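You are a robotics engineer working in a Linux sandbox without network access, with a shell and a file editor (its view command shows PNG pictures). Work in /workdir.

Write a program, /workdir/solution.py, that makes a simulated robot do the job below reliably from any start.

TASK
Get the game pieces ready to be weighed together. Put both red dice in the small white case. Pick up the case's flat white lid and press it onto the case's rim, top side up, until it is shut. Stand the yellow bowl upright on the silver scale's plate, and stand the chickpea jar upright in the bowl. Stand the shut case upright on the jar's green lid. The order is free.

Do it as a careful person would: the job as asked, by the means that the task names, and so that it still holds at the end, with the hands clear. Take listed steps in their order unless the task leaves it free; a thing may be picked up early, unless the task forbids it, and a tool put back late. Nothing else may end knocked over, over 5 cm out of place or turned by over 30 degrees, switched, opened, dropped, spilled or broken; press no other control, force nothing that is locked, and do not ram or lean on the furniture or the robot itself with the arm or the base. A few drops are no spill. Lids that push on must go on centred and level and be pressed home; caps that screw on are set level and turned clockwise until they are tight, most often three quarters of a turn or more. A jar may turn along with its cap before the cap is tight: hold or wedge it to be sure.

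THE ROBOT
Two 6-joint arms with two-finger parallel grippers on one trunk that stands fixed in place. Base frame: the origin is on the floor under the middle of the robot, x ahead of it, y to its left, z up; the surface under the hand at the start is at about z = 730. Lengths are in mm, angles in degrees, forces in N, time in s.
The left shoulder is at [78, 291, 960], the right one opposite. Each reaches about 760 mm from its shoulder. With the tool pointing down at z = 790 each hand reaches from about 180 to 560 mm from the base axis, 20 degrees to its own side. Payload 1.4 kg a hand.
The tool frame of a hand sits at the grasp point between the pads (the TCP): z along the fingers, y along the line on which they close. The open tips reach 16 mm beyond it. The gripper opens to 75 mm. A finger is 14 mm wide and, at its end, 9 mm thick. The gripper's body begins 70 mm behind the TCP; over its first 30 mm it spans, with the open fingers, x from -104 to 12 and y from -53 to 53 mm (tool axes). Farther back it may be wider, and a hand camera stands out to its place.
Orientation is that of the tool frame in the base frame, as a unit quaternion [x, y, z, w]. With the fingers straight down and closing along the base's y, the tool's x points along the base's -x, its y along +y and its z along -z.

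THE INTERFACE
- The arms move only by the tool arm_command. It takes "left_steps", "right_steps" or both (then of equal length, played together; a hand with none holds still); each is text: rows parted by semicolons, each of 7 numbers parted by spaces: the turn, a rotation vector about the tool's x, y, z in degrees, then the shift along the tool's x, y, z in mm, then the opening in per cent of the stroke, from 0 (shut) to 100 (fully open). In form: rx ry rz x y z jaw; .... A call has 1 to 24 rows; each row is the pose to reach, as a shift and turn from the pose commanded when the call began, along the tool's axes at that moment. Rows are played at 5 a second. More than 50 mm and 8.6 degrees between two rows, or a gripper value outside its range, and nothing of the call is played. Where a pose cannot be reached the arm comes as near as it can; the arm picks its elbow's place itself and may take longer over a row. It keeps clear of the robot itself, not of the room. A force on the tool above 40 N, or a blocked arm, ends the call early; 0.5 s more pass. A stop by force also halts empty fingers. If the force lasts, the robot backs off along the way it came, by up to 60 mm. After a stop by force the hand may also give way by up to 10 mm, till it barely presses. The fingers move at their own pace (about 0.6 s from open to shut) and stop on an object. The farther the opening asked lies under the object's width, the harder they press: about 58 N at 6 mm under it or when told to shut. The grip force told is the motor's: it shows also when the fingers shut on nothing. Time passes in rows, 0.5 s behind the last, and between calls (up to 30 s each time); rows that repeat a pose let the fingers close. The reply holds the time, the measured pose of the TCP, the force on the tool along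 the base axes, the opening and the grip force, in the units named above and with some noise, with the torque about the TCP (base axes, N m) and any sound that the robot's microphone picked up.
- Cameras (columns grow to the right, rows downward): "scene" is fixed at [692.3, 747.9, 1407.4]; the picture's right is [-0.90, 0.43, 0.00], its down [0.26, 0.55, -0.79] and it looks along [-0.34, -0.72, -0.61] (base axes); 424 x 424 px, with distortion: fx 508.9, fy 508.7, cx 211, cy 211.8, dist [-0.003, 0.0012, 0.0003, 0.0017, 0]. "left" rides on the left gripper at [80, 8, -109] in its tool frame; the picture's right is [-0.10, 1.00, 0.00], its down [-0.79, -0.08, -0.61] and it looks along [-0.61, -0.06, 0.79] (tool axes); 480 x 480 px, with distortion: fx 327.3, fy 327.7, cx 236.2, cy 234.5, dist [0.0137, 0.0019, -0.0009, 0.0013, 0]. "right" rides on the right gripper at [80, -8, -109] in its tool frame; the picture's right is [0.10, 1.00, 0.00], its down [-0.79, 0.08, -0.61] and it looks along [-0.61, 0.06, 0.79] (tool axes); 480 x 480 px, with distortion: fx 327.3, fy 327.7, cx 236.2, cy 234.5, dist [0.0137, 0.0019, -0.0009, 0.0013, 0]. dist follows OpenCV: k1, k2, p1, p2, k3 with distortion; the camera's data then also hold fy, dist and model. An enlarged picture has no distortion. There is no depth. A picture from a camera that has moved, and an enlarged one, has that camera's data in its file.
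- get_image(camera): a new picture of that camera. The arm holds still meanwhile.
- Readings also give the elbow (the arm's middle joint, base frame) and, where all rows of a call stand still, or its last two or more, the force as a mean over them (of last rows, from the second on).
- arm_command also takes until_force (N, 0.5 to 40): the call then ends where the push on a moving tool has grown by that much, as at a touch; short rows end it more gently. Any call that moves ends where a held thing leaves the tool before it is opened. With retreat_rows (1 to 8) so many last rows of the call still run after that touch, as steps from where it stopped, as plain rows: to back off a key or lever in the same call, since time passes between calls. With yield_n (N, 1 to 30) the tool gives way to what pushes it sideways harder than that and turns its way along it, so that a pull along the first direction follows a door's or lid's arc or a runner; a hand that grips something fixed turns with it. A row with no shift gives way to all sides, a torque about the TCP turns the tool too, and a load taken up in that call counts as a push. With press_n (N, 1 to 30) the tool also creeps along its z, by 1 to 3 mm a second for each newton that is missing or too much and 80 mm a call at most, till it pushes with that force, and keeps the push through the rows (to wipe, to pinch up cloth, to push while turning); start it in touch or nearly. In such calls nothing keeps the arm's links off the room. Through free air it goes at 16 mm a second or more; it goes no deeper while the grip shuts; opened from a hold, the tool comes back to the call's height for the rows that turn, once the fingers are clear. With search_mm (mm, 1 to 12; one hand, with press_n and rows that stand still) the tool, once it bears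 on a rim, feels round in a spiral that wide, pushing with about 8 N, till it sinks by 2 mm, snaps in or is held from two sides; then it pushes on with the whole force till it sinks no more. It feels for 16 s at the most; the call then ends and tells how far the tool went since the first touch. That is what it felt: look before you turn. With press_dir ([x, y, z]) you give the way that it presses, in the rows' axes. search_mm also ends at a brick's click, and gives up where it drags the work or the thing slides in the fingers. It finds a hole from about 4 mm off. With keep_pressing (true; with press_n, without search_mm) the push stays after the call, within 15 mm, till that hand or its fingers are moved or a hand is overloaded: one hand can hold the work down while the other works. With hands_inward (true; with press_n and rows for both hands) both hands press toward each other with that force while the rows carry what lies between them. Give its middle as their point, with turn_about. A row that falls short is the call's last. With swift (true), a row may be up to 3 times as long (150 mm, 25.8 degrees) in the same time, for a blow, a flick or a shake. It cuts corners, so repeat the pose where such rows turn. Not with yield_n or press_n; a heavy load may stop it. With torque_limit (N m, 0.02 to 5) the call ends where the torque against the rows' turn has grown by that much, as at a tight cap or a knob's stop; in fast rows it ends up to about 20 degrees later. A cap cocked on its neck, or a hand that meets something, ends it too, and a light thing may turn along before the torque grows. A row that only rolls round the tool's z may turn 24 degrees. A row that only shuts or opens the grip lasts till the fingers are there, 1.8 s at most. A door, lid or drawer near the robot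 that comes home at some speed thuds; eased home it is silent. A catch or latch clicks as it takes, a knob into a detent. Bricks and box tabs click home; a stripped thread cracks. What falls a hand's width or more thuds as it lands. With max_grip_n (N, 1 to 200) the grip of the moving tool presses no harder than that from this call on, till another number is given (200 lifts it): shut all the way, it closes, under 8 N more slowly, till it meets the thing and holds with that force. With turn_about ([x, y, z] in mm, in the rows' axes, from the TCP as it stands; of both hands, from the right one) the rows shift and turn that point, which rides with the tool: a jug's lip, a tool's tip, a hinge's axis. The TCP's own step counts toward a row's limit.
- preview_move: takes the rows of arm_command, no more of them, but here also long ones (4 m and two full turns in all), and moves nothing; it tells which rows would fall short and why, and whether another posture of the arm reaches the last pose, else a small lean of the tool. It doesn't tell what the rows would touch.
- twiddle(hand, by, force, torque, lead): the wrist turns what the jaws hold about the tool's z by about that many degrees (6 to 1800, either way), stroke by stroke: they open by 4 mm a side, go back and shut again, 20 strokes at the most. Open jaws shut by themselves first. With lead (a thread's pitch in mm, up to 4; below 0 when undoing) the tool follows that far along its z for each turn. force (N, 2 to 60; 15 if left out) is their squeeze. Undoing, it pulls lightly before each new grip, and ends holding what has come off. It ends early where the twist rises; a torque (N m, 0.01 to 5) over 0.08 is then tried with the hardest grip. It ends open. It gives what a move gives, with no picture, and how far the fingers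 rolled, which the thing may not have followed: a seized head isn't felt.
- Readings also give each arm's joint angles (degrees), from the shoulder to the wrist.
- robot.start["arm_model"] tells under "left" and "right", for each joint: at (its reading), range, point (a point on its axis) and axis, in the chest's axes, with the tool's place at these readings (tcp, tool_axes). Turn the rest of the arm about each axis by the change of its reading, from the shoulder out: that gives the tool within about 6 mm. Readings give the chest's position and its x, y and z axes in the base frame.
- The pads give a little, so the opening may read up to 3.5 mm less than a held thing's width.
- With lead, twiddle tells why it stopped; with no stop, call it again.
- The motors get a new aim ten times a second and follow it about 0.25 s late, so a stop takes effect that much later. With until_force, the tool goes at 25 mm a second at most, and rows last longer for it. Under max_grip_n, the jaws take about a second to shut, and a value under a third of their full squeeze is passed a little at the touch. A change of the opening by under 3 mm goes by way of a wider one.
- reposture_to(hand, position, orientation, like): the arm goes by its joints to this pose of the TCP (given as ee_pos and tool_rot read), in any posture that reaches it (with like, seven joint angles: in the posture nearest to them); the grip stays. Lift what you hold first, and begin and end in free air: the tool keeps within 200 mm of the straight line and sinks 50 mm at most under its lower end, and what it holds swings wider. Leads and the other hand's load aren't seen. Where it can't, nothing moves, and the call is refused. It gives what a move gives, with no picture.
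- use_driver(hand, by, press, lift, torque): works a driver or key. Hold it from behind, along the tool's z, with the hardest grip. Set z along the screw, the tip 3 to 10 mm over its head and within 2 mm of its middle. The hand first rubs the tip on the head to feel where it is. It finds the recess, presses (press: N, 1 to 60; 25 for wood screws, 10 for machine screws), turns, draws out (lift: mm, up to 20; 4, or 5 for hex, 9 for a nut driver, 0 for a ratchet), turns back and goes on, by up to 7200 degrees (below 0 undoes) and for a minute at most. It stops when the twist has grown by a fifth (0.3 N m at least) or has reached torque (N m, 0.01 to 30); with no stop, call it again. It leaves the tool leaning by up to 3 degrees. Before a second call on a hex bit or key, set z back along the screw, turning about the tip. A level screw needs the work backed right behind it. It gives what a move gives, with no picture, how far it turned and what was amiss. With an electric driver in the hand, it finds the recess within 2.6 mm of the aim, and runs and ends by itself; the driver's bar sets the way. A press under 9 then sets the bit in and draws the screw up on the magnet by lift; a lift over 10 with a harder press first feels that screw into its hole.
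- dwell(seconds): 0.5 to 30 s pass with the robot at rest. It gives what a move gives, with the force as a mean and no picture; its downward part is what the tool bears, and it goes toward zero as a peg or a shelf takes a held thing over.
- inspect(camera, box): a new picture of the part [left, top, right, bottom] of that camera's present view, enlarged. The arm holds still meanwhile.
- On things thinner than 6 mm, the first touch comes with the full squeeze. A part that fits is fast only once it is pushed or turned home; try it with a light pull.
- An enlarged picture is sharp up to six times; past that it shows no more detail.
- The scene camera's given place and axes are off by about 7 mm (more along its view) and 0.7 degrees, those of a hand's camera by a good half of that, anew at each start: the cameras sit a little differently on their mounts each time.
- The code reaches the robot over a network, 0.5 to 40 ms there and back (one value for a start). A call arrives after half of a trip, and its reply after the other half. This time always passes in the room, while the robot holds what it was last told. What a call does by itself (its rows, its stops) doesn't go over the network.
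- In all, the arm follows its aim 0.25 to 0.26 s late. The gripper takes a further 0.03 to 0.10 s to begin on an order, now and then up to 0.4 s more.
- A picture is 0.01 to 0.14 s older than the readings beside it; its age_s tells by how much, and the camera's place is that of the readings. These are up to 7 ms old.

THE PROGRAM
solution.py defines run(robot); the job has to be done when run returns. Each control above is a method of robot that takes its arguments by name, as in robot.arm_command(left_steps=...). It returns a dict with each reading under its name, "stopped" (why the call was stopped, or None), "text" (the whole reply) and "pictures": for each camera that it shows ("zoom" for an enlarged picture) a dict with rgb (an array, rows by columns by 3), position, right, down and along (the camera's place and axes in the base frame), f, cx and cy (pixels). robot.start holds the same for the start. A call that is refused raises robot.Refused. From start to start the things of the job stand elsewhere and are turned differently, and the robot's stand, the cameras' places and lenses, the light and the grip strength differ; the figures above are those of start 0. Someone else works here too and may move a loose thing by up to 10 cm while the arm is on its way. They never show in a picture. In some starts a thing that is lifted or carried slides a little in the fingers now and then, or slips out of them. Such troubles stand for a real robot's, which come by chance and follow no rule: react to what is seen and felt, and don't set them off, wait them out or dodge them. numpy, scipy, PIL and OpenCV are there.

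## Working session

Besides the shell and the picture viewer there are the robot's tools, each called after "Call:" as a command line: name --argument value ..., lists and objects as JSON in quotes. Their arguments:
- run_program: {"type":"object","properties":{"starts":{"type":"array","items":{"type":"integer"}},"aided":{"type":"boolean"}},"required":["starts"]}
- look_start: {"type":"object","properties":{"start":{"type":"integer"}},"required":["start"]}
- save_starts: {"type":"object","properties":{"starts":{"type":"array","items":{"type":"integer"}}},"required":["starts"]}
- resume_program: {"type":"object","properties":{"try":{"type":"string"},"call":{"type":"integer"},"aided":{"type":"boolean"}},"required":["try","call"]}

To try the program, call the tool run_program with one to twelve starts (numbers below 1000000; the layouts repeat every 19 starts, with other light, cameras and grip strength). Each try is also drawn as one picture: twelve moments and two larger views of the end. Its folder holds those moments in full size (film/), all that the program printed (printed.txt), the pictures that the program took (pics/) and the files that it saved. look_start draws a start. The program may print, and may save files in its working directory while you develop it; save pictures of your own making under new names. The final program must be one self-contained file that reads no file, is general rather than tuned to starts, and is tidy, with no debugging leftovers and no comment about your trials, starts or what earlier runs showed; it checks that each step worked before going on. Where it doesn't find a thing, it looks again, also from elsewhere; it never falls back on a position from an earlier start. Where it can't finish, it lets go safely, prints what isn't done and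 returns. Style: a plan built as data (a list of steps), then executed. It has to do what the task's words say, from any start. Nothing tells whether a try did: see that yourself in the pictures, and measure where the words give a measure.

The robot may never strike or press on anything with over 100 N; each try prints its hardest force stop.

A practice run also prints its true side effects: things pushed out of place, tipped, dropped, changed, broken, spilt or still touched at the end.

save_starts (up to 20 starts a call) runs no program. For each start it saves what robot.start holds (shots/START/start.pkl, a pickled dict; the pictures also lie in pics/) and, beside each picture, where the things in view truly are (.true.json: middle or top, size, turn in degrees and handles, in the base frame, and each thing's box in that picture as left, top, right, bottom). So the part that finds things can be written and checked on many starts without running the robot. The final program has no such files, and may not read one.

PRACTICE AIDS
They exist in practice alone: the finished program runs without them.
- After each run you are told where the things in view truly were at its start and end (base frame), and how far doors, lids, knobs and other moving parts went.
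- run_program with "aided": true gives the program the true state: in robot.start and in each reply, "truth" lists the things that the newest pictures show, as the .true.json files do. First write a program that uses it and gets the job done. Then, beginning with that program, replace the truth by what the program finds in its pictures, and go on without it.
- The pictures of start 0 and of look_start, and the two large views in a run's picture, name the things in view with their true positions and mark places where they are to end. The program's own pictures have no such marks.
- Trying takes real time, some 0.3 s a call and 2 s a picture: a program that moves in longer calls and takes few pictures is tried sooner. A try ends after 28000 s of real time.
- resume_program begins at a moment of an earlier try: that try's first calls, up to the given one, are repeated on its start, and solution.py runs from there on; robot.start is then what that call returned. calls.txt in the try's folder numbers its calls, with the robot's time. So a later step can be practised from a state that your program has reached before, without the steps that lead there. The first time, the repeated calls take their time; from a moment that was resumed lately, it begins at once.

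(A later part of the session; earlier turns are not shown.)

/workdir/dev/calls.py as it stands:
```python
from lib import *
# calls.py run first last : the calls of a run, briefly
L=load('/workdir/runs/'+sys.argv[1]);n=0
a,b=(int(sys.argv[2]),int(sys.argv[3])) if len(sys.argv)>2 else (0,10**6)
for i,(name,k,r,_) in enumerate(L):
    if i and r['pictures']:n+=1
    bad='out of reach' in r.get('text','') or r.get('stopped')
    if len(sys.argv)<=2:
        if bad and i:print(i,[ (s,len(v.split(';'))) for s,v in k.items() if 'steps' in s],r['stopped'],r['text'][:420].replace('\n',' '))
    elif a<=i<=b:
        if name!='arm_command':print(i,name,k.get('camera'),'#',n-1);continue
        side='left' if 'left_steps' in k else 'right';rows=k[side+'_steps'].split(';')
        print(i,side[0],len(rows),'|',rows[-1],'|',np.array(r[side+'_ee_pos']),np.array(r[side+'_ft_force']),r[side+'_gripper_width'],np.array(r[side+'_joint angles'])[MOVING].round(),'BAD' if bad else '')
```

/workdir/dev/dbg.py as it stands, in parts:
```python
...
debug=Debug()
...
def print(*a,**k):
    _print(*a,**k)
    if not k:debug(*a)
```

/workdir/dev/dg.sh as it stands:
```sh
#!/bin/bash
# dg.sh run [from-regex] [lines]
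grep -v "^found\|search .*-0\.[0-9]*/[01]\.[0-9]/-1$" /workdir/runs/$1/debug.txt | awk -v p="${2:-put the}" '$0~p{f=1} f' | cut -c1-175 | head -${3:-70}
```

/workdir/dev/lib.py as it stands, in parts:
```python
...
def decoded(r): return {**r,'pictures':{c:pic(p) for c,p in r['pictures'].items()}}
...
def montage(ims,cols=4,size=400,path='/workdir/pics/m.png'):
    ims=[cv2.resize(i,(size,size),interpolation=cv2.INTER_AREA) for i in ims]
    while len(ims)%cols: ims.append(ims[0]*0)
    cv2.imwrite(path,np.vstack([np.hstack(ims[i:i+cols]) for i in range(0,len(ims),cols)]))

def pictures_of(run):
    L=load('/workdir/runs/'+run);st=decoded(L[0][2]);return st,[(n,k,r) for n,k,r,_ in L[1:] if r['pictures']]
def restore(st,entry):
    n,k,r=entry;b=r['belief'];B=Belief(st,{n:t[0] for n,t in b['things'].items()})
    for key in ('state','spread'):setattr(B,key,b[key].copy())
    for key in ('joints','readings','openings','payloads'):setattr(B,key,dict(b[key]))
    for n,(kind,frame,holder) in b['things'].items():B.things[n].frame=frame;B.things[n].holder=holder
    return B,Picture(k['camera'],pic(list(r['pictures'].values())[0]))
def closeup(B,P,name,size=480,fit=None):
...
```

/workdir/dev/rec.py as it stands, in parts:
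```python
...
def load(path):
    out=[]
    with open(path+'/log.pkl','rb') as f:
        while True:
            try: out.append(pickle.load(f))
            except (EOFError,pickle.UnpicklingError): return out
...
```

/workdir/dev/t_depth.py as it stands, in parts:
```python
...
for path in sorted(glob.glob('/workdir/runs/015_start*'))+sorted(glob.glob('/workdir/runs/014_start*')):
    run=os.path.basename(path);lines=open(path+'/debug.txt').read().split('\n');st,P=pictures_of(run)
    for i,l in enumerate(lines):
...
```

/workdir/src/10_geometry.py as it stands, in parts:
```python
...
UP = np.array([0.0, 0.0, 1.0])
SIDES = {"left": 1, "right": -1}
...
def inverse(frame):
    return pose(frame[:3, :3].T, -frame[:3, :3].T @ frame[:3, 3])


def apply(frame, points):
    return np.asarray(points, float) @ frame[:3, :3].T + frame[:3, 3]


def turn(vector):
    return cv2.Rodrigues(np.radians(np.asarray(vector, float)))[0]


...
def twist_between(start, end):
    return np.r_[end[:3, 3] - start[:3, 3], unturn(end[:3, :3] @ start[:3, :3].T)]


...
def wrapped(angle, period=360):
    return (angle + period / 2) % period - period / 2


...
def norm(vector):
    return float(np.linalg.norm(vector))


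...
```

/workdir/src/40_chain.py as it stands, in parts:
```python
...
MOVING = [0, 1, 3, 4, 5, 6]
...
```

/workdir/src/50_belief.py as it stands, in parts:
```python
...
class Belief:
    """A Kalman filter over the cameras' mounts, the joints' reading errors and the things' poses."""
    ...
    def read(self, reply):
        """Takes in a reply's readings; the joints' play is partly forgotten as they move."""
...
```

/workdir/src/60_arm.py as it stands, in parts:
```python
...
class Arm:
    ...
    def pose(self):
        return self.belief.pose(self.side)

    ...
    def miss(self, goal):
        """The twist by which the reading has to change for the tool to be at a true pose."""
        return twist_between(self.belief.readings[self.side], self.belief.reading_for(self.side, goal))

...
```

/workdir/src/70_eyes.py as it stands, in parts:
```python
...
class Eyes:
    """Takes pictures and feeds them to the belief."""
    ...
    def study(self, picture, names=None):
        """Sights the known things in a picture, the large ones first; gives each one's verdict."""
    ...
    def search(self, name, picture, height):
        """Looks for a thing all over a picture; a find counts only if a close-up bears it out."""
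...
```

View /workdir/pics/m.png

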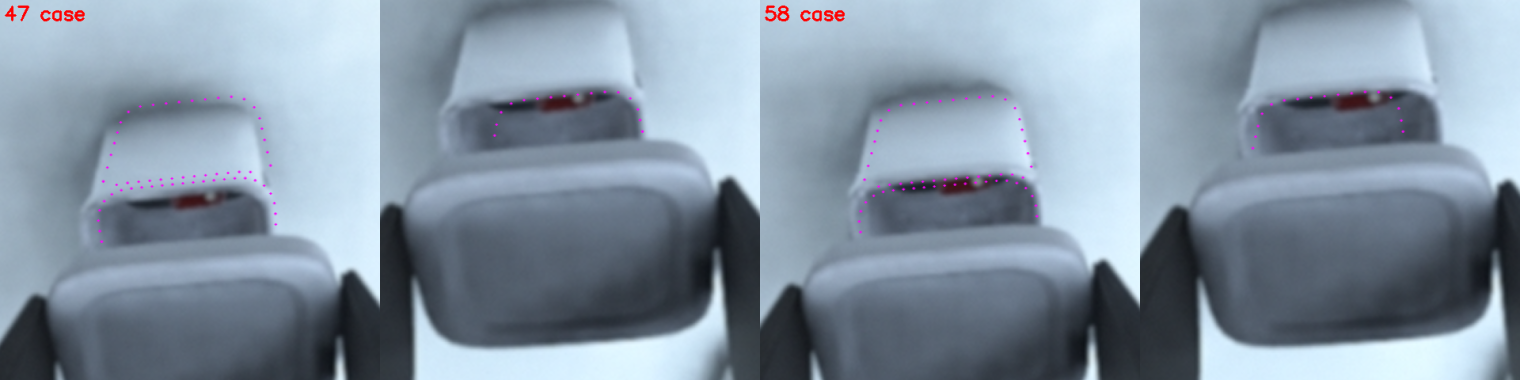

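```bash
cd /workdir/dev; cat > t_lid.py <<'E'
from lib import *
# relative error lid-case (case axes) of the belief logged with each picture, and joint moves between
for run in sys.argv[1:]:
    L=load('/workdir/runs/'+run);st=decoded(L[0][2]);n=-1;print(run);last=None
    for name,k,r,_ in L[1:]:
        if r['pictures']:
            n+=1;b=r['belief']
            if not b['things']['lid'][2] or b['things']['case'][1] is None:continue
            side=b['things']['lid'][2];B,p=restore(st,(name,k,r));T={t['name']:t for t in r['truth']}
            if 'small case' in T and 'small case lid' in T:
                c,l=T['small case'],T['small case lid'];true=np.array(l['centre'])-c['centre']
                if norm(true[:2])>40:continue
                R=turn(-UP*c['yaw']);bel=apply(B.pose('lid'),UP*5)-apply(B.pose('case'),UP*35.3)
                j=np.array(r[side+'_joint angles'])[MOVING]
                print(n,name[0],k['camera'][0],'true',R@true,'err',R@(bel-true),'lid',apply(B.pose('lid'),UP*5)-l['centre'],'' if last is None or not (j-last).any() else j-last);last=j
E
python3 t_lid.py 018_start35 | cut -c1-170 | head -60
```

```text
018_start35Traceback (most recent call last):
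  File "/workdir/dev/t_lid.py", line 14, in <module>
    j=np.array(r[side+'_joint angles'])[MOVING]
               ~^^^^^^^^^^^^^^^^^^^^^^
KeyError: 'left_joint angles'
```

```bash
cd /workdir/dev; sed -i "s/j=np.array(r\[side+'_joint angles'\])\[MOVING\]/j=B.joints[side]/" t_lid.py; python3 t_lid.py 018_start35 | cut -c1-170 | head -60
```

```text
018_start35
47 g l true [ 3.88  1.41 79.  ] err [-1.93 -0.7   3.58] lid [-1.19 -5.2   3.88] 
48 i l true [ 3.88  1.41 79.  ] err [-3.11 26.89  1.78] lid [-6.47 -1.53  2.08] 
49 i l true [ 3.88  1.41 79.  ] err [-3.11 26.89  1.78] lid [-6.47 -1.53  2.08] 
50 g l true [  4.57 -24.66  64.  ] err [-3.03 24.35  2.6 ] lid [-4.31 -2.87  2.9 ] [ -1.    9.9 -16.    4.6   0.5  -0.6]
51 i l true [  4.57 -24.66  64.  ] err [-3.33 24.35  3.15] lid [-3.95 -3.28  3.45] 
52 i l true [  4.57 -24.66  64.  ] err [-3.33 24.35  3.15] lid [-3.95 -3.28  3.45] 
53 i s true [  4.01 -23.83  51.  ] err [-4.04 23.67  3.24] lid [-3.78 -4.25  3.54] [ 0.1 -0.3  3.5 -3.  -0.3  0.1]
54 g l true [  4.01 -23.83  51.  ] err [-3.09  2.93  3.59] lid [-4.16 -4.    3.89] 
55 i l true [  4.01 -23.83  51.  ] err [-1.14  1.61  3.32] lid [-2.58 -3.57  3.62] 
56 i l true [  4.01 -23.83  51.  ] err [-0.78  1.    1.86] lid [-2.27 -3.84  2.16] 
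57 g s true [ 0.56 -0.83 58.  ] err [-0.69  2.04  2.23] lid [-3.07 -3.17  2.53] [ 1.1 -9.  16.  -6.3 -0.1  1.4]
58 g l true [ 0.56 -0.83 76.  ] err [-0.2   3.06  2.58] lid [-3.8  -2.61  2.88] [ 0.1 -0.2 -3.7  4.1 -0.1  0. ]
59 i l true [ 0.56 -0.83 76.  ] err [ 6.01 25.95  0.66] lid [-6.67  1.02  0.96] 
60 i l true [ 0.56 -0.83 76.  ] err [ 6.01 25.95  0.66] lid [-6.67  1.02  0.96] 
61 g l true [ -7.36 -23.06  67.  ] err [ 6.06 22.11  0.79] lid [-3.45 -1.08  1.09] [ -0.3  10.9 -19.4   6.7   0.1   0.5]
62 i l true [ -7.36 -23.06  67.  ] err [ 6.02 22.1   0.69] lid [-3.47 -1.12  0.99] 
63 i l true [ -7.36 -23.06  67.  ] err [ 6.02 22.1   0.69] lid [-3.47 -1.12  0.99] 
64 i s true [ -6.8  -23.89  55.  ] err [ 6.67 22.2   1.41] lid [-3.19 -0.53  1.71] [ 0.  -2.5  7.5 -5.3  0.4 -0.1]
65 g l true [ -6.8  -23.89  55.  ] err [1.53 5.17 0.81] lid [-3.97  0.57  1.11] 
66 i l true [ -6.8  -23.89  55.  ] err [-0.6   1.1   0.98] lid [-2.05 -3.22  1.29] 
67 i l true [ -6.8  -23.89  55.  ] err [-0.44  0.63  0.35] lid [-1.81 -3.39  0.66] 
68 g s true [ 2.24 -3.32 65.  ] err [-1.78  2.72  0.94] lid [-4.29 -3.34  1.25] [ 0.2 -9.3 16.  -5.7  0.1 -0.2]
69 g l true [ 2.51 -1.93 80.  ] err [-1.32  2.96  1.44] lid [-4.6  -3.18  1.75] [ 0.  -0.1 -3.2  3.7  0.   0. ]
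70 i l true [ 2.51 -1.93 80.  ] err [ 0.66 -1.59  0.56] lid [-2.25 -4.95  0.87] 
71 i l true [ 2.51 -1.93 80.  ] err [ 0.39 -2.21  0.22] lid [-2.69 -4.22  0.54] 
72 g l true [ 1.37  3.34 67.  ] err [-0.26 -1.73  0.17] lid [-3.45 -4.49  0.49] [ 0.4 -1.4  5.7 -4.2 -0.3 -0.2]
73 i l true [ 1.37  3.34 67.  ] err [-0.3  -1.7   0.07] lid [-3.49 -4.51  0.38] 
74 i l true [ 1.37  3.34 67.  ] err [ 0.04 -2.79  1.05] lid [-2.51 -4.72  1.37] 
75 i s true [-0.58  4.43 52.  ] err [-0.21 -3.32  1.49] lid [-2.22 -5.23  1.8 ] [ 0.1  0.1  3.1 -3.6 -0.4  0.1]
76 g l true [-0.58  4.43 52.  ] err [-0.45 -2.75  1.73] lid [-0.09 -4.87  2.04] 
77 i l true [-0.58  4.43 52.  ] err [-0.27 -2.91  1.82] lid [ 0.12 -4.97  2.13] 
78 i l true [-0.58  4.43 52.  ] err [-0.24 -2.95  1.95] lid [ 0.11 -5.05  2.26] 
79 g s true [-1.38  0.29 64.  ] err [ 1.88 -1.    1.  ] lid [-0.34 -2.17  1.31] [-0.3  1.4 -5.2  4.2  0.  -0.6]
80 g l true [-0.8   3.06 74.  ] err [ 1.8  -0.62  1.38] lid [-0.63 -2.67  1.7 ] [ 0.1 -0.1 -2.   2.7  0.1 -0.1]
81 i l true [-0.8   3.06 74.  ] err [ 1.76 -0.59  1.72] lid [-0.68 -2.7   2.04] 
82 i l true [-0.8   3.06 74.  ] err [ 0.45 -2.05  3.16] lid [-0.15 -4.54  3.47] 
83 g l true [-1.68 -1.09 65.  ] err [ 0.95 -0.41  2.8 ] lid [-1.26 -3.22  3.11] [ -0.7  10.6 -17.8  10.8  -1.6  -0.3]
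84 i l true [-1.09  1.68 63.  ] err [-0.72 -3.5   2.59] lid [ 0.44 -6.35  2.91] 
85 i l true [-1.09  1.68 63.  ] err [-0.32 -2.37  2.63] lid [-0.17 -6.13  2.95] 
86 i s true [ 1.38 -0.29 57.  ] err [ 0.23  0.46 -0.27] lid [-2.24 -4.12  0.05] [-0.4  1.   0.1 -0.2 -0.4  0.1]
87 g l true [ 1.38 -0.29 57.  ] err [ 0.13  0.4  -0.29] lid [-2.06 -3.82  0.03] 
88 i l true [ 1.38 -0.29 57.  ] err [-0.42 -0.3  -0.27] lid [-1.87 -4.44  0.05] 
89 i l true [ 1.38 -0.29 57.  ] err [-0.56 -0.45 -0.31] lid [-1.84 -4.54  0.01] 
90 g s true [-1.43 -3.31 60.  ] err [0.34 2.07 0.87] lid [-3.46 -3.42  1.19] [ 0.1 -0.8  0.7 -0.8  0.   0.2]
94 g l true [ 1.34 -3.9  64.  ] err [-2.33  1.89  0.61] lid [-5.18 -5.81  0.93] [-0.2 -0.1 -0.8  0.7  0.1 -0.3]
95 i l true [ 1.34 -3.9  64.  ] err [ 0.07 22.6  -1.48] lid [-6.97 -4.31 -1.15] 
96 i l true [ 1.34 -3.9  64.  ] err [ 0.07 22.6  -1.48] lid [-6.97 -4.31 -1.15] 
97 i s true [  2.64 -11.4   47.  ] err [ 0.65 20.27  0.59] lid [-4.7  -5.09  0.92] [-0.4  1.6  0.4 -3.   0.1 -1.5]
98 g l true [  2.64 -11.4   47.  ] err [-2.21  2.41  0.22] lid [-5.18 -4.78  0.55] 
99 i l true [  2.64 -11.4   47.  ] err [-0.04 -0.82 -0.94] lid [-1.58 -4.94 -0.61] 
100 i l true [  2.64 -11.4   47.  ] err [-0.13 -0.2  -1.2 ] lid [-1.92 -4.71 -0.87] 
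```

```bash
cd /workdir/dev; cat > t_lid2.py <<'E'
from lib import *
import re
for d in sorted(sum((glob.glob('/workdir/runs/'+g) for g in sys.argv[1:]),[])):
    L=open(d+'/debug.txt').read().split('\n')
    for i,l in enumerate(L):
        m=re.match(r'   TRUTH case \[(.*?)\] yaw (\S+) tilt \S+ err \[(.*?)\] \| lid \[(.*?)\] yaw (\S+) tilt (\S+) err \[(.*?)\]',l)
        if m and 'lower' in L[i+1]:
            v=lambda s:np.array(s.replace(',',' ').split(),float)
            R=turn(-UP*float(m[2]));miss=v(re.search(r'\[(.*?)\]',L[i+1])[1]);F=v(re.findall(r'\[(.*?)\]',L[i+1])[1])
            e=R@(v(m[7])-v(m[3]));c=-R@miss[:3]
            print(d[-11:].strip('/'),L[i-1].split()[0],'err',e,'ctl',c,'sum',(c-e)[:2],'dyaw',wrapped(float(m[5])-float(m[2]),180),'F',F,'SNAP' if 'snap' in L[i+2] else '-')
E
python3 t_lid2.py '014_*' '015_*' '018_*' | cut -c1-150
cat > t_creep.py <<'E'
from lib import *
E=[]
for d in sorted(glob.glob('/workdir/runs/'+sys.argv[1])):
    L=load(d);st=decoded(L[0][2]);B=Belief(st,{});prev=None
    for name,k,r,_ in L[1:]:
        if name=='get_image' and k['camera'] in SIDES:
            s=k['camera'];p=r['pictures'][s];g=pose(Rotation.from_matrix(np.column_stack([p['right'],p['down'],p['along']])).as_matrix(),p['position'])
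            t=twist_between(r['belief']['readings'][s],g@inverse(B.mounts[s]));E.append([norm(t[:3]),norm(t[3:])])
print(len(E),np.percentile(E,[50,75,90,95,99,100],axis=0).T)
print(list(r.keys()),[ (k,list(x.keys())) for n,k,x,_ in L if n=='get_image'][:1],[ (k,list(x['pictures']['zoom'].keys())) for n,k,x,_ in L if n=='inspect'][:1])
E
python3 t_creep.py '018_start3[0-5]' | cut -c1-900
```

```text
014_start1 #64 err [-1.89  0.96  1.7 ] ctl [-0.47  0.16  4.9 ] sum [ 1.42 -0.8 ] dyaw 1.0 F [-0.9 -0.3  4.4] SNAP
014_start13 #56 err [ 0.49  0.85 -0.2 ] ctl [0.16 0.12 0.3 ] sum [-0.33 -0.74] dyaw -1.0 F [ 0.2 -0.2  1.5] SNAP
014_start18 #55 err [1.19 0.22 0.5 ] ctl [ 1.82 -0.97  3.9 ] sum [ 0.63 -1.19] dyaw -1.0 F [ 2.4 -1.5  5.9] SNAP
014_start2 #56 err [-0.29  0.4  -0.9 ] ctl [-0.06 -0.19 -0.9 ] sum [ 0.24 -0.6 ] dyaw 0.0 F [ 1.8 -1.1  2.3] SNAP
014_start8 #48 err [0.06 1.02 0.3 ] ctl [0.75 0.41 0.  ] sum [ 0.69 -0.61] dyaw 0.0 F [0.8 0.1 0.5] SNAP
015_start0 #56 err [ 0.   -0.41 -0.1 ] ctl [0.32 0.02 0.4 ] sum [0.32 0.44] dyaw 0.0 F [ 1.1 -1.2 -0.1] SNAP
015_start10 #59 err [0.8  0.28 0.1 ] ctl [0.09 0.4  0.7 ] sum [-0.72  0.13] dyaw 1.0 F [-1.  -0.2  1. ] SNAP
015_start11 #54 err [ 0.82 -0.36 -0.6 ] ctl [ 0.5   0.03 -1.1 ] sum [-0.32  0.38] dyaw 0.0 F [ 0.  -0.1  2.6] SNAP
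015_start12 #59 err [ 0.12 -0.29  0.3 ] ctl [ 0.37  0.19 -0.2 ] sum [0.25 0.48] dyaw 0.0 F [-5.1 -1.9  1.2] SNAP
015_start13 #59 err [-0.19  0.6   0.1 ] ctl [-0.07  1.8   5.5 ] sum [0.12 1.2 ] dyaw -2.0 F [-0.5 -0.8  1.5] SNAP
015_start18 #58 err [ 0.34 -1.12 -0.9 ] ctl [-0.07 -0.29 -0.8 ] sum [-0.41  0.82] dyaw -1.0 F [-4.6  2.3  0.9] SNAP
015_start3 #60 err [-0.86 -0.32  0.  ] ctl [-0.52 -0.74 -0.1 ] sum [ 0.34 -0.42] dyaw -1.0 F [1.  0.  0.4] SNAP
015_start4 #67 err [ 0.15 -0.17 -0.6 ] ctl [0.07 0.95 0.6 ] sum [-0.07  1.12] dyaw 1.0 F [-3.8  3.7  1.3] SNAP
015_start5 #73 err [-1.79 -0.63  0.2 ] ctl [-0.21  0.5   0.  ] sum [1.58 1.13] dyaw 0.0 F [-0.6  0.2  1.6] SNAP
015_start6 #54 err [-2.01 -0.64 -2.6 ] ctl [-0.38  0.33 -0.1 ] sum [1.63 0.96] dyaw -1.0 F [-1.7  0.   2.1] SNAP
015_start7 #63 err [-0.43 -0.59 -0.2 ] ctl [-0.33 -0.62 -0.7 ] sum [ 0.09 -0.03] dyaw 0.0 F [ 2.1 -1.5  3.1] SNAP
015_start9 #66 err [ 3.04 -0.22 -1.6 ] ctl [0.91 1.05 2.1 ] sum [-2.13  1.28] dyaw 0.0 F [ 1.4 -0.3  4.1] -
015_start9 #77 err [ 1.48  0.3  -1.9 ] ctl [-0.62 -0.95 -0.3 ] sum [-2.11 -1.25] dyaw 0.0 F [-1.8  0.4  1.2] SNAP
018_start20 #57 err [-0.32  0.   -0.7 ] ctl [0.16 0.16 0.4 ] sum [0.48 0.15] dyaw 1.0 F [-1.3  0.8  1.8] SNAP
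018_start21 #80 err [-0.01  0.32 -1.2 ] ctl [ 0.08  0.6  -0.6 ] sum [0.09 0.29] dyaw -1.0 F [-2.5  2.1  1.8] SNAP
018_start22 #65 err [ 0.26 -0.74 -0.9 ] ctl [ 0.05 -3.41  2.6 ] sum [-0.21 -2.68] dyaw -1.0 F [-1.2  0.8  3.8] SNAP
018_start24 #59 err [-0.78 -0.91 -1.1 ] ctl [ 0.2  0.1 -1.5] sum [0.98 1.02] dyaw 0.0 F [-5.8 -0.5  0.6] SNAP
018_start27 #62 err [-2.35 -1.24  0.4 ] ctl [-1.33  0.82  4.1 ] sum [1.02 2.06] dyaw 1.0 F [0.5 0.3 5.3] -
018_start27 #72 err [-0.26 -0.34 -0.9 ] ctl [ 0.69  0.1  -0.3 ] sum [0.95 0.44] dyaw 1.0 F [ 2.1 -0.4  0.9] SNAP
018_start30 #60 err [ 2.28 -0.7  -0.4 ] ctl [-0.14  0.01 -0.7 ] sum [-2.42  0.71] dyaw 0.0 F [-2.4 -2.6  1.7] SNAP
018_start31 #63 err [-0.63  0.09 -0.8 ] ctl [-0.43 -0.13 -0.4 ] sum [ 0.2  -0.22] dyaw 0.0 F [-0.2  0.8  1.6] SNAP
018_start32 #59 err [-0.44  1.29  0.2 ] ctl [ 0.35  0.37 -0.3 ] sum [ 0.79 -0.91] dyaw 0.0 F [ 1.8 -1.2  1.7] SNAP
018_start33 #59 err [0.33 1.39 1.2 ] ctl [1.71 0.57 4.  ] sum [ 1.38 -0.83] dyaw 0.0 F [-0.5 -0.7  3.4] -
018_start33 #70 err [0.09 0.44 0.9 ] ctl [1.71 0.57 4.1 ] sum [1.62 0.13] dyaw 1.0 F [2.4 1.1 4.1] -
018_start34 #59 err [ 0.1   0.41 -1.  ] ctl [0.7  1.94 2.9 ] sum [0.6  1.53] dyaw 1.0 F [-2.5  3.6  1.7] -
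018_start34 #69 err [-0.17  1.06  1.2 ] ctl [ 1.13  1.61 -0.6 ] sum [1.3  0.55] dyaw 0.0 F [-8.6  9.1  0.7] SNAP
018_start35 #56 err [-1.37  1.49  2.  ] ctl [-0.14  1.11  5.2 ] sum [ 1.22 -0.38] dyaw 0.0 F [-1.3  3.3  2.4] -
018_start35 #67 err [-2.06  1.99  1.3 ] ctl [-0.88 -0.48  4.2 ] sum [ 1.18 -2.46] dyaw 1.0 F [ 3.7 -4.1  4.7] -
018_start35 #78 err [ 1.65 -2.27  1.3 ] ctl [-0.03 -0.5   4.7 ] sum [-1.67  1.77] dyaw 0.0 F [ 1.8 -1.6  4.4] -
018_start35 #89 err [-0.8   0.31  0.2 ] ctl [-0.95  2.01  2.9 ] sum [-0.15  1.69] dyaw -1.0 F [ 4.5 -6.6  3.8] -
018_start35 #100 err [-0.78  2.12 -1.2 ] ctl [0.24 1.11 2.5 ] sum [ 1.01 -1.01] dyaw 0.0 F [ 2.7 -3.1  1.8] SNAP
018_start36 #64 err [-2.34  0.4   0.7 ] ctl [-1.55 -0.21  0.1 ] sum [ 0.8  -0.61] dyaw 1.0 F [ 0.8 -1.7  2.8] SNAP
250 [[0.71 0.93 1.15 1.33 1.69 4.22]
 [0.12 0.16 0.19 0.21 0.24 0.48]]
['stopped', 'text', 'time', 'left_ee_pos', 'left_tool_rot', 'left_ft_force', 'left_mean force', 'left_torque', 'left_gripper_width', 'left_gripper_force', 'left_joint angles', 'left_elbow', 'right_ee_pos', 'right_tool_rot', 'right_ft_force', 'right_mean force', 'right_torque', 'right_gripper_width', 'right_gripper_force', 'right_joint angles', 'right_elbow', "right joints allow a turn about the tool's z of", 'chest position', 'chest axes', 'truth', 'pictures'] [({'camera': 'left'}, ['stopped', 'text', 'taken', 'truth', 'pictures', 'belief'])] [({'camera': 'scene', 'box': [33, 134, 122, 223]}, ['position', 'right', 'down', 'along', 'f', 'cx', 'cy', 'age_s', 'rgb'])]
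```

```bash
cd /workdir/dev; cat > t_o2.py <<'E'
from lib import *
# t_o2.py run '[idx]': case and lid after Eyes.study, large
import types
st,P=pictures_of(sys.argv[1]);ims=[]
for j in eval(sys.argv[2]):
    B,p=restore(st,P[j]);E=Eyes(types.SimpleNamespace(start=st),B);v=E.study(p,['case','lid'])
    print(j,v);a=closeup(B,p,'case',700);cv2.putText(a,f'{j}',(5,25),0,.8,(0,0,255),2);ims+=[a]
montage(ims,2,700)
E
python3 t_o2.py 018_start35 "[73,77,84,88]"; python3 - <<'E'
from lib import *
L=load('/workdir/runs/018_start35')
r=[x for n,k,x,_ in L if n=='inspect' and k['camera']=='left'][0];print({k:v for k,v in r['pictures']['zoom'].items() if k!='rgb'},r['taken'] if 'taken' in r else '',r['text'][:300])
r=[x for n,k,x,_ in L if n=='arm_command'][30];print({k:v for k,v in r.items() if k.startswith('left') or k.startswith('right_ee')})
E
```

```text
73 {'lid': np.float64(0.6545454545454545), 'case': np.float64(0.5714285714285714)}
77 {'lid': np.float64(0.6683168316831684), 'case': np.float64(0.5869565217391305)}
84 {'lid': np.float64(0.6494252873563219), 'case': np.float64(0.5510204081632653)}
88 {'lid': np.float64(0.7263681592039801), 'case': np.float64(0.6444444444444445)}
{'position': array([384.6, 109.6, 908.2]), 'right': array([ 0.77,  0.64, -0.01]), 'down': array([ 0.49, -0.59,  0.64]), 'along': array([ 0.4 , -0.5 , -0.77]), 'f': 1001.6, 'cx': 217.7, 'cy': 480.3, 'age_s': 0.019}  3.06 times; it has an f, cx and cy of its own
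{'left_ee_pos': [259.4, 447.6, 1000.5], 'left_tool_rot': [-0.262, 0.96, 0.02, 0.097], 'left_ft_force': [1.0, 0.9, 0.6], 'left_mean force': [1.06, 0.9, 0.08], 'left_torque': [0.03, 0.03, 0.01], 'left_gripper_width': 75.0, 'left_gripper_force': 0.0, 'left_joint angles': [-36.8, -5.9, 0.0, 104.6, 70.0, 88.0, -6.1], 'left_elbow': [53.7, 295.3, 1220.8], 'right_ee_pos': [322.7, -91.4, 861.5]}
```

View /workdir/pics/m.png

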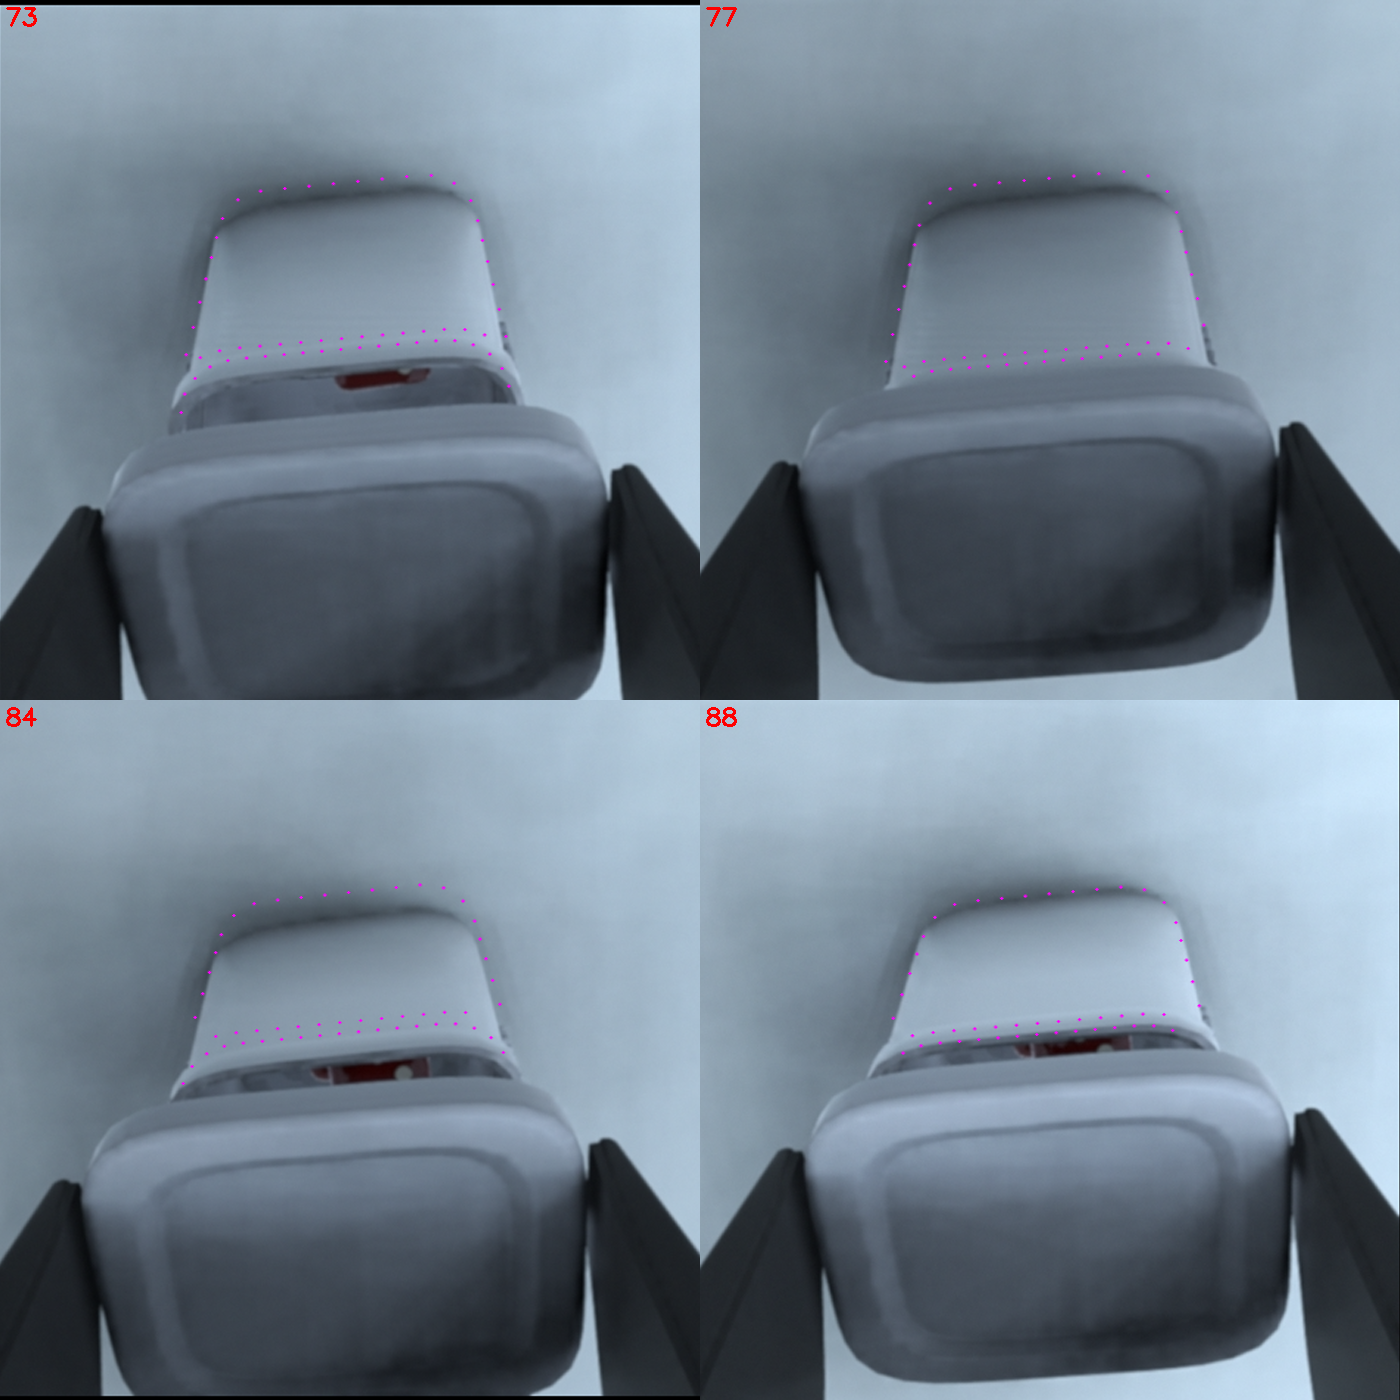

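```bash
cd /workdir/dev; echo == 21; ./dg.sh 018_start21 "put the second" 48;  echo; ./dg.sh 018_start21 "stand the jar" 70 
```

```text
== 21
put the second die in the case
pick die 2 right [357.7  29.5 751.  -50.    0.   30.    0. ]
   #27 r scale+0.72/0.3/2 case+1.00/0.5/4 die 2+1.00/1.0/2
   #28 r die 2+0.87/1.0/2
   #29 r case+0.87/0.4/0 die 2+0.96/1.0/3
   #30 r die 2+0.88/1.0/4
  at grasp [-0.2 -0.8 -1.1 -0.2 -0.1  0.5] [1.5 0.1 1.6]
   TRUTH die 2 [378, -119, 738] yaw 159 tilt 0 err [-5.5 -5.  -0. ]
  width 0.3
  trouble: the die 2 is not where it was
   #31 s scale+0.84/1.0/1 bowl+0.62/0.4/1 jar+0.87/1.0/1 lid+0.69/0.8/1 case+0.58/1.0/4
   #32 r scale+0.71/0.3/2 case+0.97/0.5/3
   #33 r search die 2-0.48/1.0/-1 search die 2-0.42/1.0/-1 search die 2+0.83/1.0/7 search die 2+0.80/1.0/0
put the second die in the case
pick die 2 right [356.8  29.6 751.  -52.6   0.   30.    0. ]
   #34 r case+0.98/0.5/3 die 2+1.00/1.0/1
   #35 r die 2+0.89/1.0/3
   #36 r case+0.92/0.4/0 die 2+1.00/1.0/3
   #37 r die 2+0.91/1.0/2
  at grasp [-0.7 -0.6 -0.3 -0.1  0.1  0. ] [ 0.8 -0.2  1.7]
   TRUTH die 2 [378, -119, 738] yaw 159 tilt 0 err [-6.  -5.5 -0. ]
  width 0.3
  trouble: the die 2 is not where it was
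   #38 s scale+0.84/1.0/1 bowl+0.60/0.4/1 jar+0.87/1.0/1 lid+0.70/0.8/1 case+0.65/1.0/3
   #39 r scale+0.81/0.2/1 case+0.98/0.5/3
   #40 r search die 2+0.94/1.0/6 search die 2-0.48/1.0/-1 search die 2+0.82/1.0/7 search die 2+0.81/1.0/1
put the second die in the case
pick die 2 right [353.1  28.8 752.4  41.1   0.    6.    0. ]
   #41 r scale+0.73/0.8/8 lid+0.78/0.9/2 case+0.61/0.3/5 die 2+0.94/1.0/10
   #42 r die 2+0.83/1.0/2
   #43 r scale+0.81/0.8/5 lid+0.67/1.0/1 case+0.71/0.2/1 die 2+0.98/1.0/1
   #44 r die 2+0.72/1.0/2
  at grasp [ 0.2 -0.   0.2  0.2 -0.1  0.2] [-0.5 -1.3  0.5]
   TRUTH die 2 [377, -119, 738] yaw 160 tilt 0 err [-2.4 -6.5 -0. ]
  width 0.0
  trouble: the die 2 is not where it was
   #45 s scale+0.88/1.0/1 bowl+0.71/0.7/3 jar+0.87/1.0/1 lid+0.72/0.8/0 case+0.67/1.0/3
   #46 r scale+0.75/0.8/2 jar+0.50/0.3/4 lid+0.78/1.0/2 case+0.70/0.4/3
   #47 r search die 2+0.68/1.0/5 search die 2-0.44/1.0/-1 search die 2+0.68/1.0/7 search die 2+0.80/1.0/2
put the second die in the case
pick die 2 left [526.  -53.8 752.3  33.9   0.   14.    0. ]
   #48 l scale+0.70/0.5/8 case+0.83/0.9/6 die 2+0.91/1.0/4
   #49 l die 2+0.79/1.0/2
   #50 l scale+0.71/0.4/2 case+0.80/0.7/2 die 2+0.88/1.0/4
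   #51 l die 2+0.73/1.0/1
  at grasp [-0.6 -0.4 -0.6 -0.1  0.1 -0. ] [-5.7  7.1  0.5]
   TRUTH die 2 [377, -119, 738] yaw 160 tilt 0 err [-2.4 -5.5 -0. ]
  width 14.8

stand the jar in the bowl
pick jar right [585.   47.4 840.4  -2.7   0.  -10.   -0. ]
   #92 r jar-0.14/0.8/-1 (again)-0.14/0.8/-1
   #93 r jar-0.17/0.8/-1 (again)-0.15/0.8/-1
  trouble: the jar is not where it was
   #94 s scale+0.93/0.8/5 bowl+0.98/1.0/1 case+0.84/0.7/1
   #95 r 
   #96 r search jar+0.74/0.8/1
stand the jar in the bowl
pick jar right [574.9  46.9 840.4   0.5   0.  -10.   -0. ]
   #97 r jar+0.96/0.9/1
   #98 r jar+0.82/0.8/1
  at grasp [-0.3 -0.3  1.5 -0.   0.  -0.1] [0.9 0.4 0.5]
   TRUTH jar [462, 138, 784] yaw 108 tilt 0 err [ -1.6 -13.2   0. ]
  width 54.0
   #99 r jar+0.75/0.7/2
   TRUTH jar [461, 133, 814] yaw 108 tilt 3 err [ -1.8 -12.1  -0.9]
   #100 r bowl+0.82/0.6/2 jar+0.72/0.8/2
   #101 s bowl+0.85/0.8/5 jar+0.75/0.6/7
   #102 r bowl+0.92/0.3/1 jar+0.79/0.8/7
   TRUTH bowl [574, -142, 776] yaw 88 tilt 0 err [ 0.2 -5.2 -1. ] | jar [576, -140, 825] yaw 81 tilt 1 err [-1.3 -6.5 -1.1]
   lower 8 [-0.5  0.4  0.2  0.1  0.  -0. ] [ 0.1 -0.5  0.9]
   bear 2 1.0 [-3.7 -0.6  3.5] []
   TRUTH jar [578, -139, 809] yaw 81 tilt 1 err [-2.3 -7.  -2.2]
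   TRUTH jar [578, -140, 809] yaw 81 tilt 0 err [-2.1 -7.  -1. ]
   #103 r bowl+0.97/0.4/5 jar+0.86/0.8/1
   #104 s bowl+0.86/0.8/5 jar+0.68/1.0/5
  stands [ 4.2 -0.7  0.3] 0.3
   #105 s scale+0.86/0.8/3 bowl+0.99/0.8/1 jar+0.73/1.0/2 case+0.74/1.0/0
stand the case on the jar
pick case right [350.1  42.8 795.8 -26.6   0.    0.1   0. ]
   #106 r scale+0.69/0.7/3 bowl+0.83/0.5/10 case+0.78/1.0/8
   #107 r scale-0.39/0.6/-1 (again)-0.45/0.6/-1 bowl+0.84/0.4/4 case+0.71/1.0/3
  at grasp [-0.1  0.1  0.2 -0.  -0.2  0.1] [-1.2  0.6  0.4]
   TRUTH case [324, -56, 765] yaw 17 tilt 0 err [-1.4 -4.4  0.4]
  width 40.2
   #108 r scale-0.40/0.6/-1 (again)-0.34/0.6/-1 bowl+0.76/0.4/1 jar+0.54/0.3/2 case+0.57/0.9/9
   TRUTH case [324, -60, 798] yaw 17 tilt 2 err [ 0.2 -2.4  0.7]
   #109 r jar+0.82/0.8/3 case-0.48/0.9/-1 (again)-0.46/0.9/-1
   #110 r case-0.44/0.9/-1 (again)-0.53/0.9/-1
   #111 s jar+0.83/0.9/4 case+0.68/0.5/8
   #112 r jar+0.80/0.5/2 case-0.49/0.9/-1 (again)-0.43/0.9/-1
   #113 r case-0.49/0.9/-1 (again)+0.68/0.9/2
   TRUTH jar [578, -140, 809] yaw 81 tilt 0 err [-0.8 -5.2 -1.6] | case [577, -142, 913] yaw 14 tilt 11 err [-0.3 -4.9  1.9]
   lower 7 [-1.3 -0.3 -6.9 -0.1  0.7  0.1] [ 0.3 -1.   1.6]
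   bear 1 0.8 [-1.3  0.3  3.3] []
   TRUTH case [580, -139, 905] yaw 14 tilt 12 err [-1.  -5.8  1.5]
   TRUTH case [593, -136, 902] yaw 14 tilt 0 err [-12.8  -7.7  -2.3]
   #114 r jar+0.82/0.5/1 case+0.76/0.9/7
   #115 s jar+0.67/0.8/4 case+0.86/0.9/7
  stands [12.9 11.   0.9] 1.0
  trouble: the case stands badly on the jar
   #116 s scale+0.89/0.8/3 bowl+0.99/0.8/1 jar+0.70/0.8/3 case+0.67/0.7/3
stand the case on the jar
pick case right [545.2  16.7 929.7  -3.3  -0.7 -10.6   0.1]
   #117 r jar+0.93/0.3/1 case+0.80/1.0/2
   #118 r jar+0.84/0.3/0 case+0.74/1.0/1
  at grasp [ 0.7  0.2  0.6  0.3 -0.3 -0.1] [-4.1 -0.7 -2.1]
   TRUTH case [593, -136, 902] yaw 14 tilt 0 err [-2.8 -6.3 -1.5]
  width 40.0
   #119 r case+0.56/0.9/3
   TRUTH case [594, -140, 935] yaw 14 tilt 3 err [-4.7 -5.8 -1.8]
   #120 r bowl+0.96/0.3/2 jar+0.73/0.7/1 case+0.62/0.9/2
   #121 s jar+0.80/0.9/3 case+0.80/0.5/4
   #122 r case+0.62/0.9/1
   TRUTH jar [578, -140, 809] yaw 80 tilt 0 err [-3.1 -5.7 -1.8] | case [579, -140, 916] yaw 22 tilt 1 err [-3.9 -5.6 -0.9]
   lower 5 [-2.2 -1.  -0.4 -0.3  0.6 -0.1] [1.2 1.8 2.3]
   bear 2 0.9 [0.5 0.6 5.6] []
   TRUTH case [582, -137, 902] yaw 23 tilt 0 err [-4.3 -7.6 -2.5]
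   TRUTH case [582, -136, 902] yaw 23 tilt 0 err [-3.  -7.2 -2.5]
```

```bash
cd /workdir/dev; echo == 36; ./dg.sh 018_start36 "put the second" 22; python3 calls.py 018_start36 | cut -c1-200; echo == 30; ./dg.sh 018_start30 "stand the case" 45; grep -H "touch\|STALE" ../runs/018_*/debug.txt | grep -v start33 | awk '{printf "%s ", $NF}'
```

```text
== 36
put the second die in the case
pick die 2 left [481.3 -45.5 751.  -22.2   0.   30.    0. ]
   #27 l die 2+0.98/1.0/1
   #28 l die 2+0.88/1.0/2
   #29 l case+0.92/0.3/1 die 2+0.90/1.0/2
   #30 l die 2+0.90/1.0/5
  trouble: stopped in row 2 (left hand): the force on the tool passed its limit at 40 N (the readings are from after the stop); the commanded pose is now the measured one
   #31 s scale+0.90/1.0/10 bowl+0.90/0.6/2 jar+0.91/0.9/0 lid+0.69/1.0/0 case+0.75/1.0/3
put the second die in the case
pick die 2 right [421.1  37.  751.  -16.7   0.   30.    0. ]
   #32 r case+0.86/1.0/3 die 2+0.93/1.0/3
   #33 r die 2+0.94/1.0/4
   #34 r case+0.81/0.7/1 die 2+0.88/1.0/2
   #35 r die 2+0.83/1.0/2
  at grasp [-0.2 -0.6  0.6  0.  -0.1 -0. ] [0.6 0.9 1.4]
   TRUTH die 2 [397, -42, 738] yaw -159 tilt 0 err [ 1.4 -3.3 -0. ]
  width 14.6
   #36 r case+0.82/0.7/1 die 2+0.96/0.4/0
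   #37 r die 2+1.00/0.3/0
   TRUTH die 2 [397, -43, 770] yaw -159 tilt 1 err [ 1.4 -2.7  0.5]
   #38 r scale+0.77/0.6/2 lid+0.81/0.5/3 case+0.73/1.0/6 die 2+0.96/0.4/0
   #39 r case+0.64/1.0/3
63 [('left_steps', 2)] stopped in row 2 (left hand): the force on the tool passed its limit at 40 N (the readings are from after the stop); the commanded pose is now the measured one time: 76.0 left_e
== 30
stand the case on the jar
pick case right [328.7  26.1 794.4  24.1   0.  -10.   -0. ]
   #81 r scale+0.57/0.8/2 case+0.75/1.0/4
   #82 r scale+0.52/0.8/2 case+0.74/1.0/3
  at grasp [-0.5 -0.4  0.3  0.3  0.1 -0.2] [-1.6 -1.5  1.7]
   TRUTH case [363, -149, 765] yaw -40 tilt 0 err [-3.  -0.5  0.3]
  width 56.8
   #83 r scale+0.57/0.8/1 case+0.68/1.0/2
   TRUTH case [362, -149, 799] yaw -40 tilt 0 err [-1.  -0.7  0.8]
   #84 r jar+0.90/0.7/1 case+0.51/1.0/1
   #85 s jar+0.86/0.9/2 case+0.73/0.9/2
   #86 r case+0.52/1.0/1
   TRUTH jar [644, -183, 809] yaw -159 tilt 0 err [2.7 0.9 1.9] | case [639, -183, 936] yaw -75 tilt 0 err [5.5 0.4 8.1]
   lower 1 [  1.7  -0.4 -40.7   0.5   0.5  -0.4] [6.4 1.6 4.2]
   bear 0 0.0 [6.4 1.6 4.2] ['snap']
   TRUTH case [639, -183, 936] yaw -75 tilt 0 err [5.5 0.4 8.1]
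  trouble: the case did not come down where it should
   #87 s scale+0.94/0.8/2 bowl+0.93/0.8/1 jar+0.77/0.9/3 case+0.72/0.9/5
stand the case on the jar
   #88 r bowl+0.92/0.3/1 jar+0.90/0.7/2 case-0.49/1.0/-1 (again)-0.48/1.0/-1
   #89 r case+0.59/1.0/1
   #90 s jar+0.79/0.9/3 case+0.73/0.9/1
   #91 r jar+0.81/0.4/0 case+0.52/1.0/1
   TRUTH jar [644, -183, 809] yaw -159 tilt 0 err [3.  0.9 1.9] | case [644, -185, 920] yaw -76 tilt 1 err [1.5 1.5 1.7]
   lower 8 [-1.4  0.2 -0.6 -0.2  0.8  0. ] [-2.   0.2  0.1]
   bear 1 0.4 [6.6 1.  3.5] ['snap']
   TRUTH case [647, -184, 902] yaw -76 tilt 2 err [0.6 0.8 1.6]
   TRUTH case [648, -184, 902] yaw -76 tilt 0 err [1.1 1.7 1.1]
   #92 r jar+0.87/0.5/1 case+0.67/0.9/1
   #93 s jar+0.71/0.8/1 case+0.88/1.0/7
  stands [3.7 1.3 1.4] 0.6
   #94 s scale+0.94/0.8/2 bowl+0.93/0.8/0 jar+0.65/0.8/2 case+0.80/1.0/2
the job is done
0.6 0.2 -1.8 1.4 -0.9 0.7 0.3 -2.7 -3.6 -1.2 -0.4 
```

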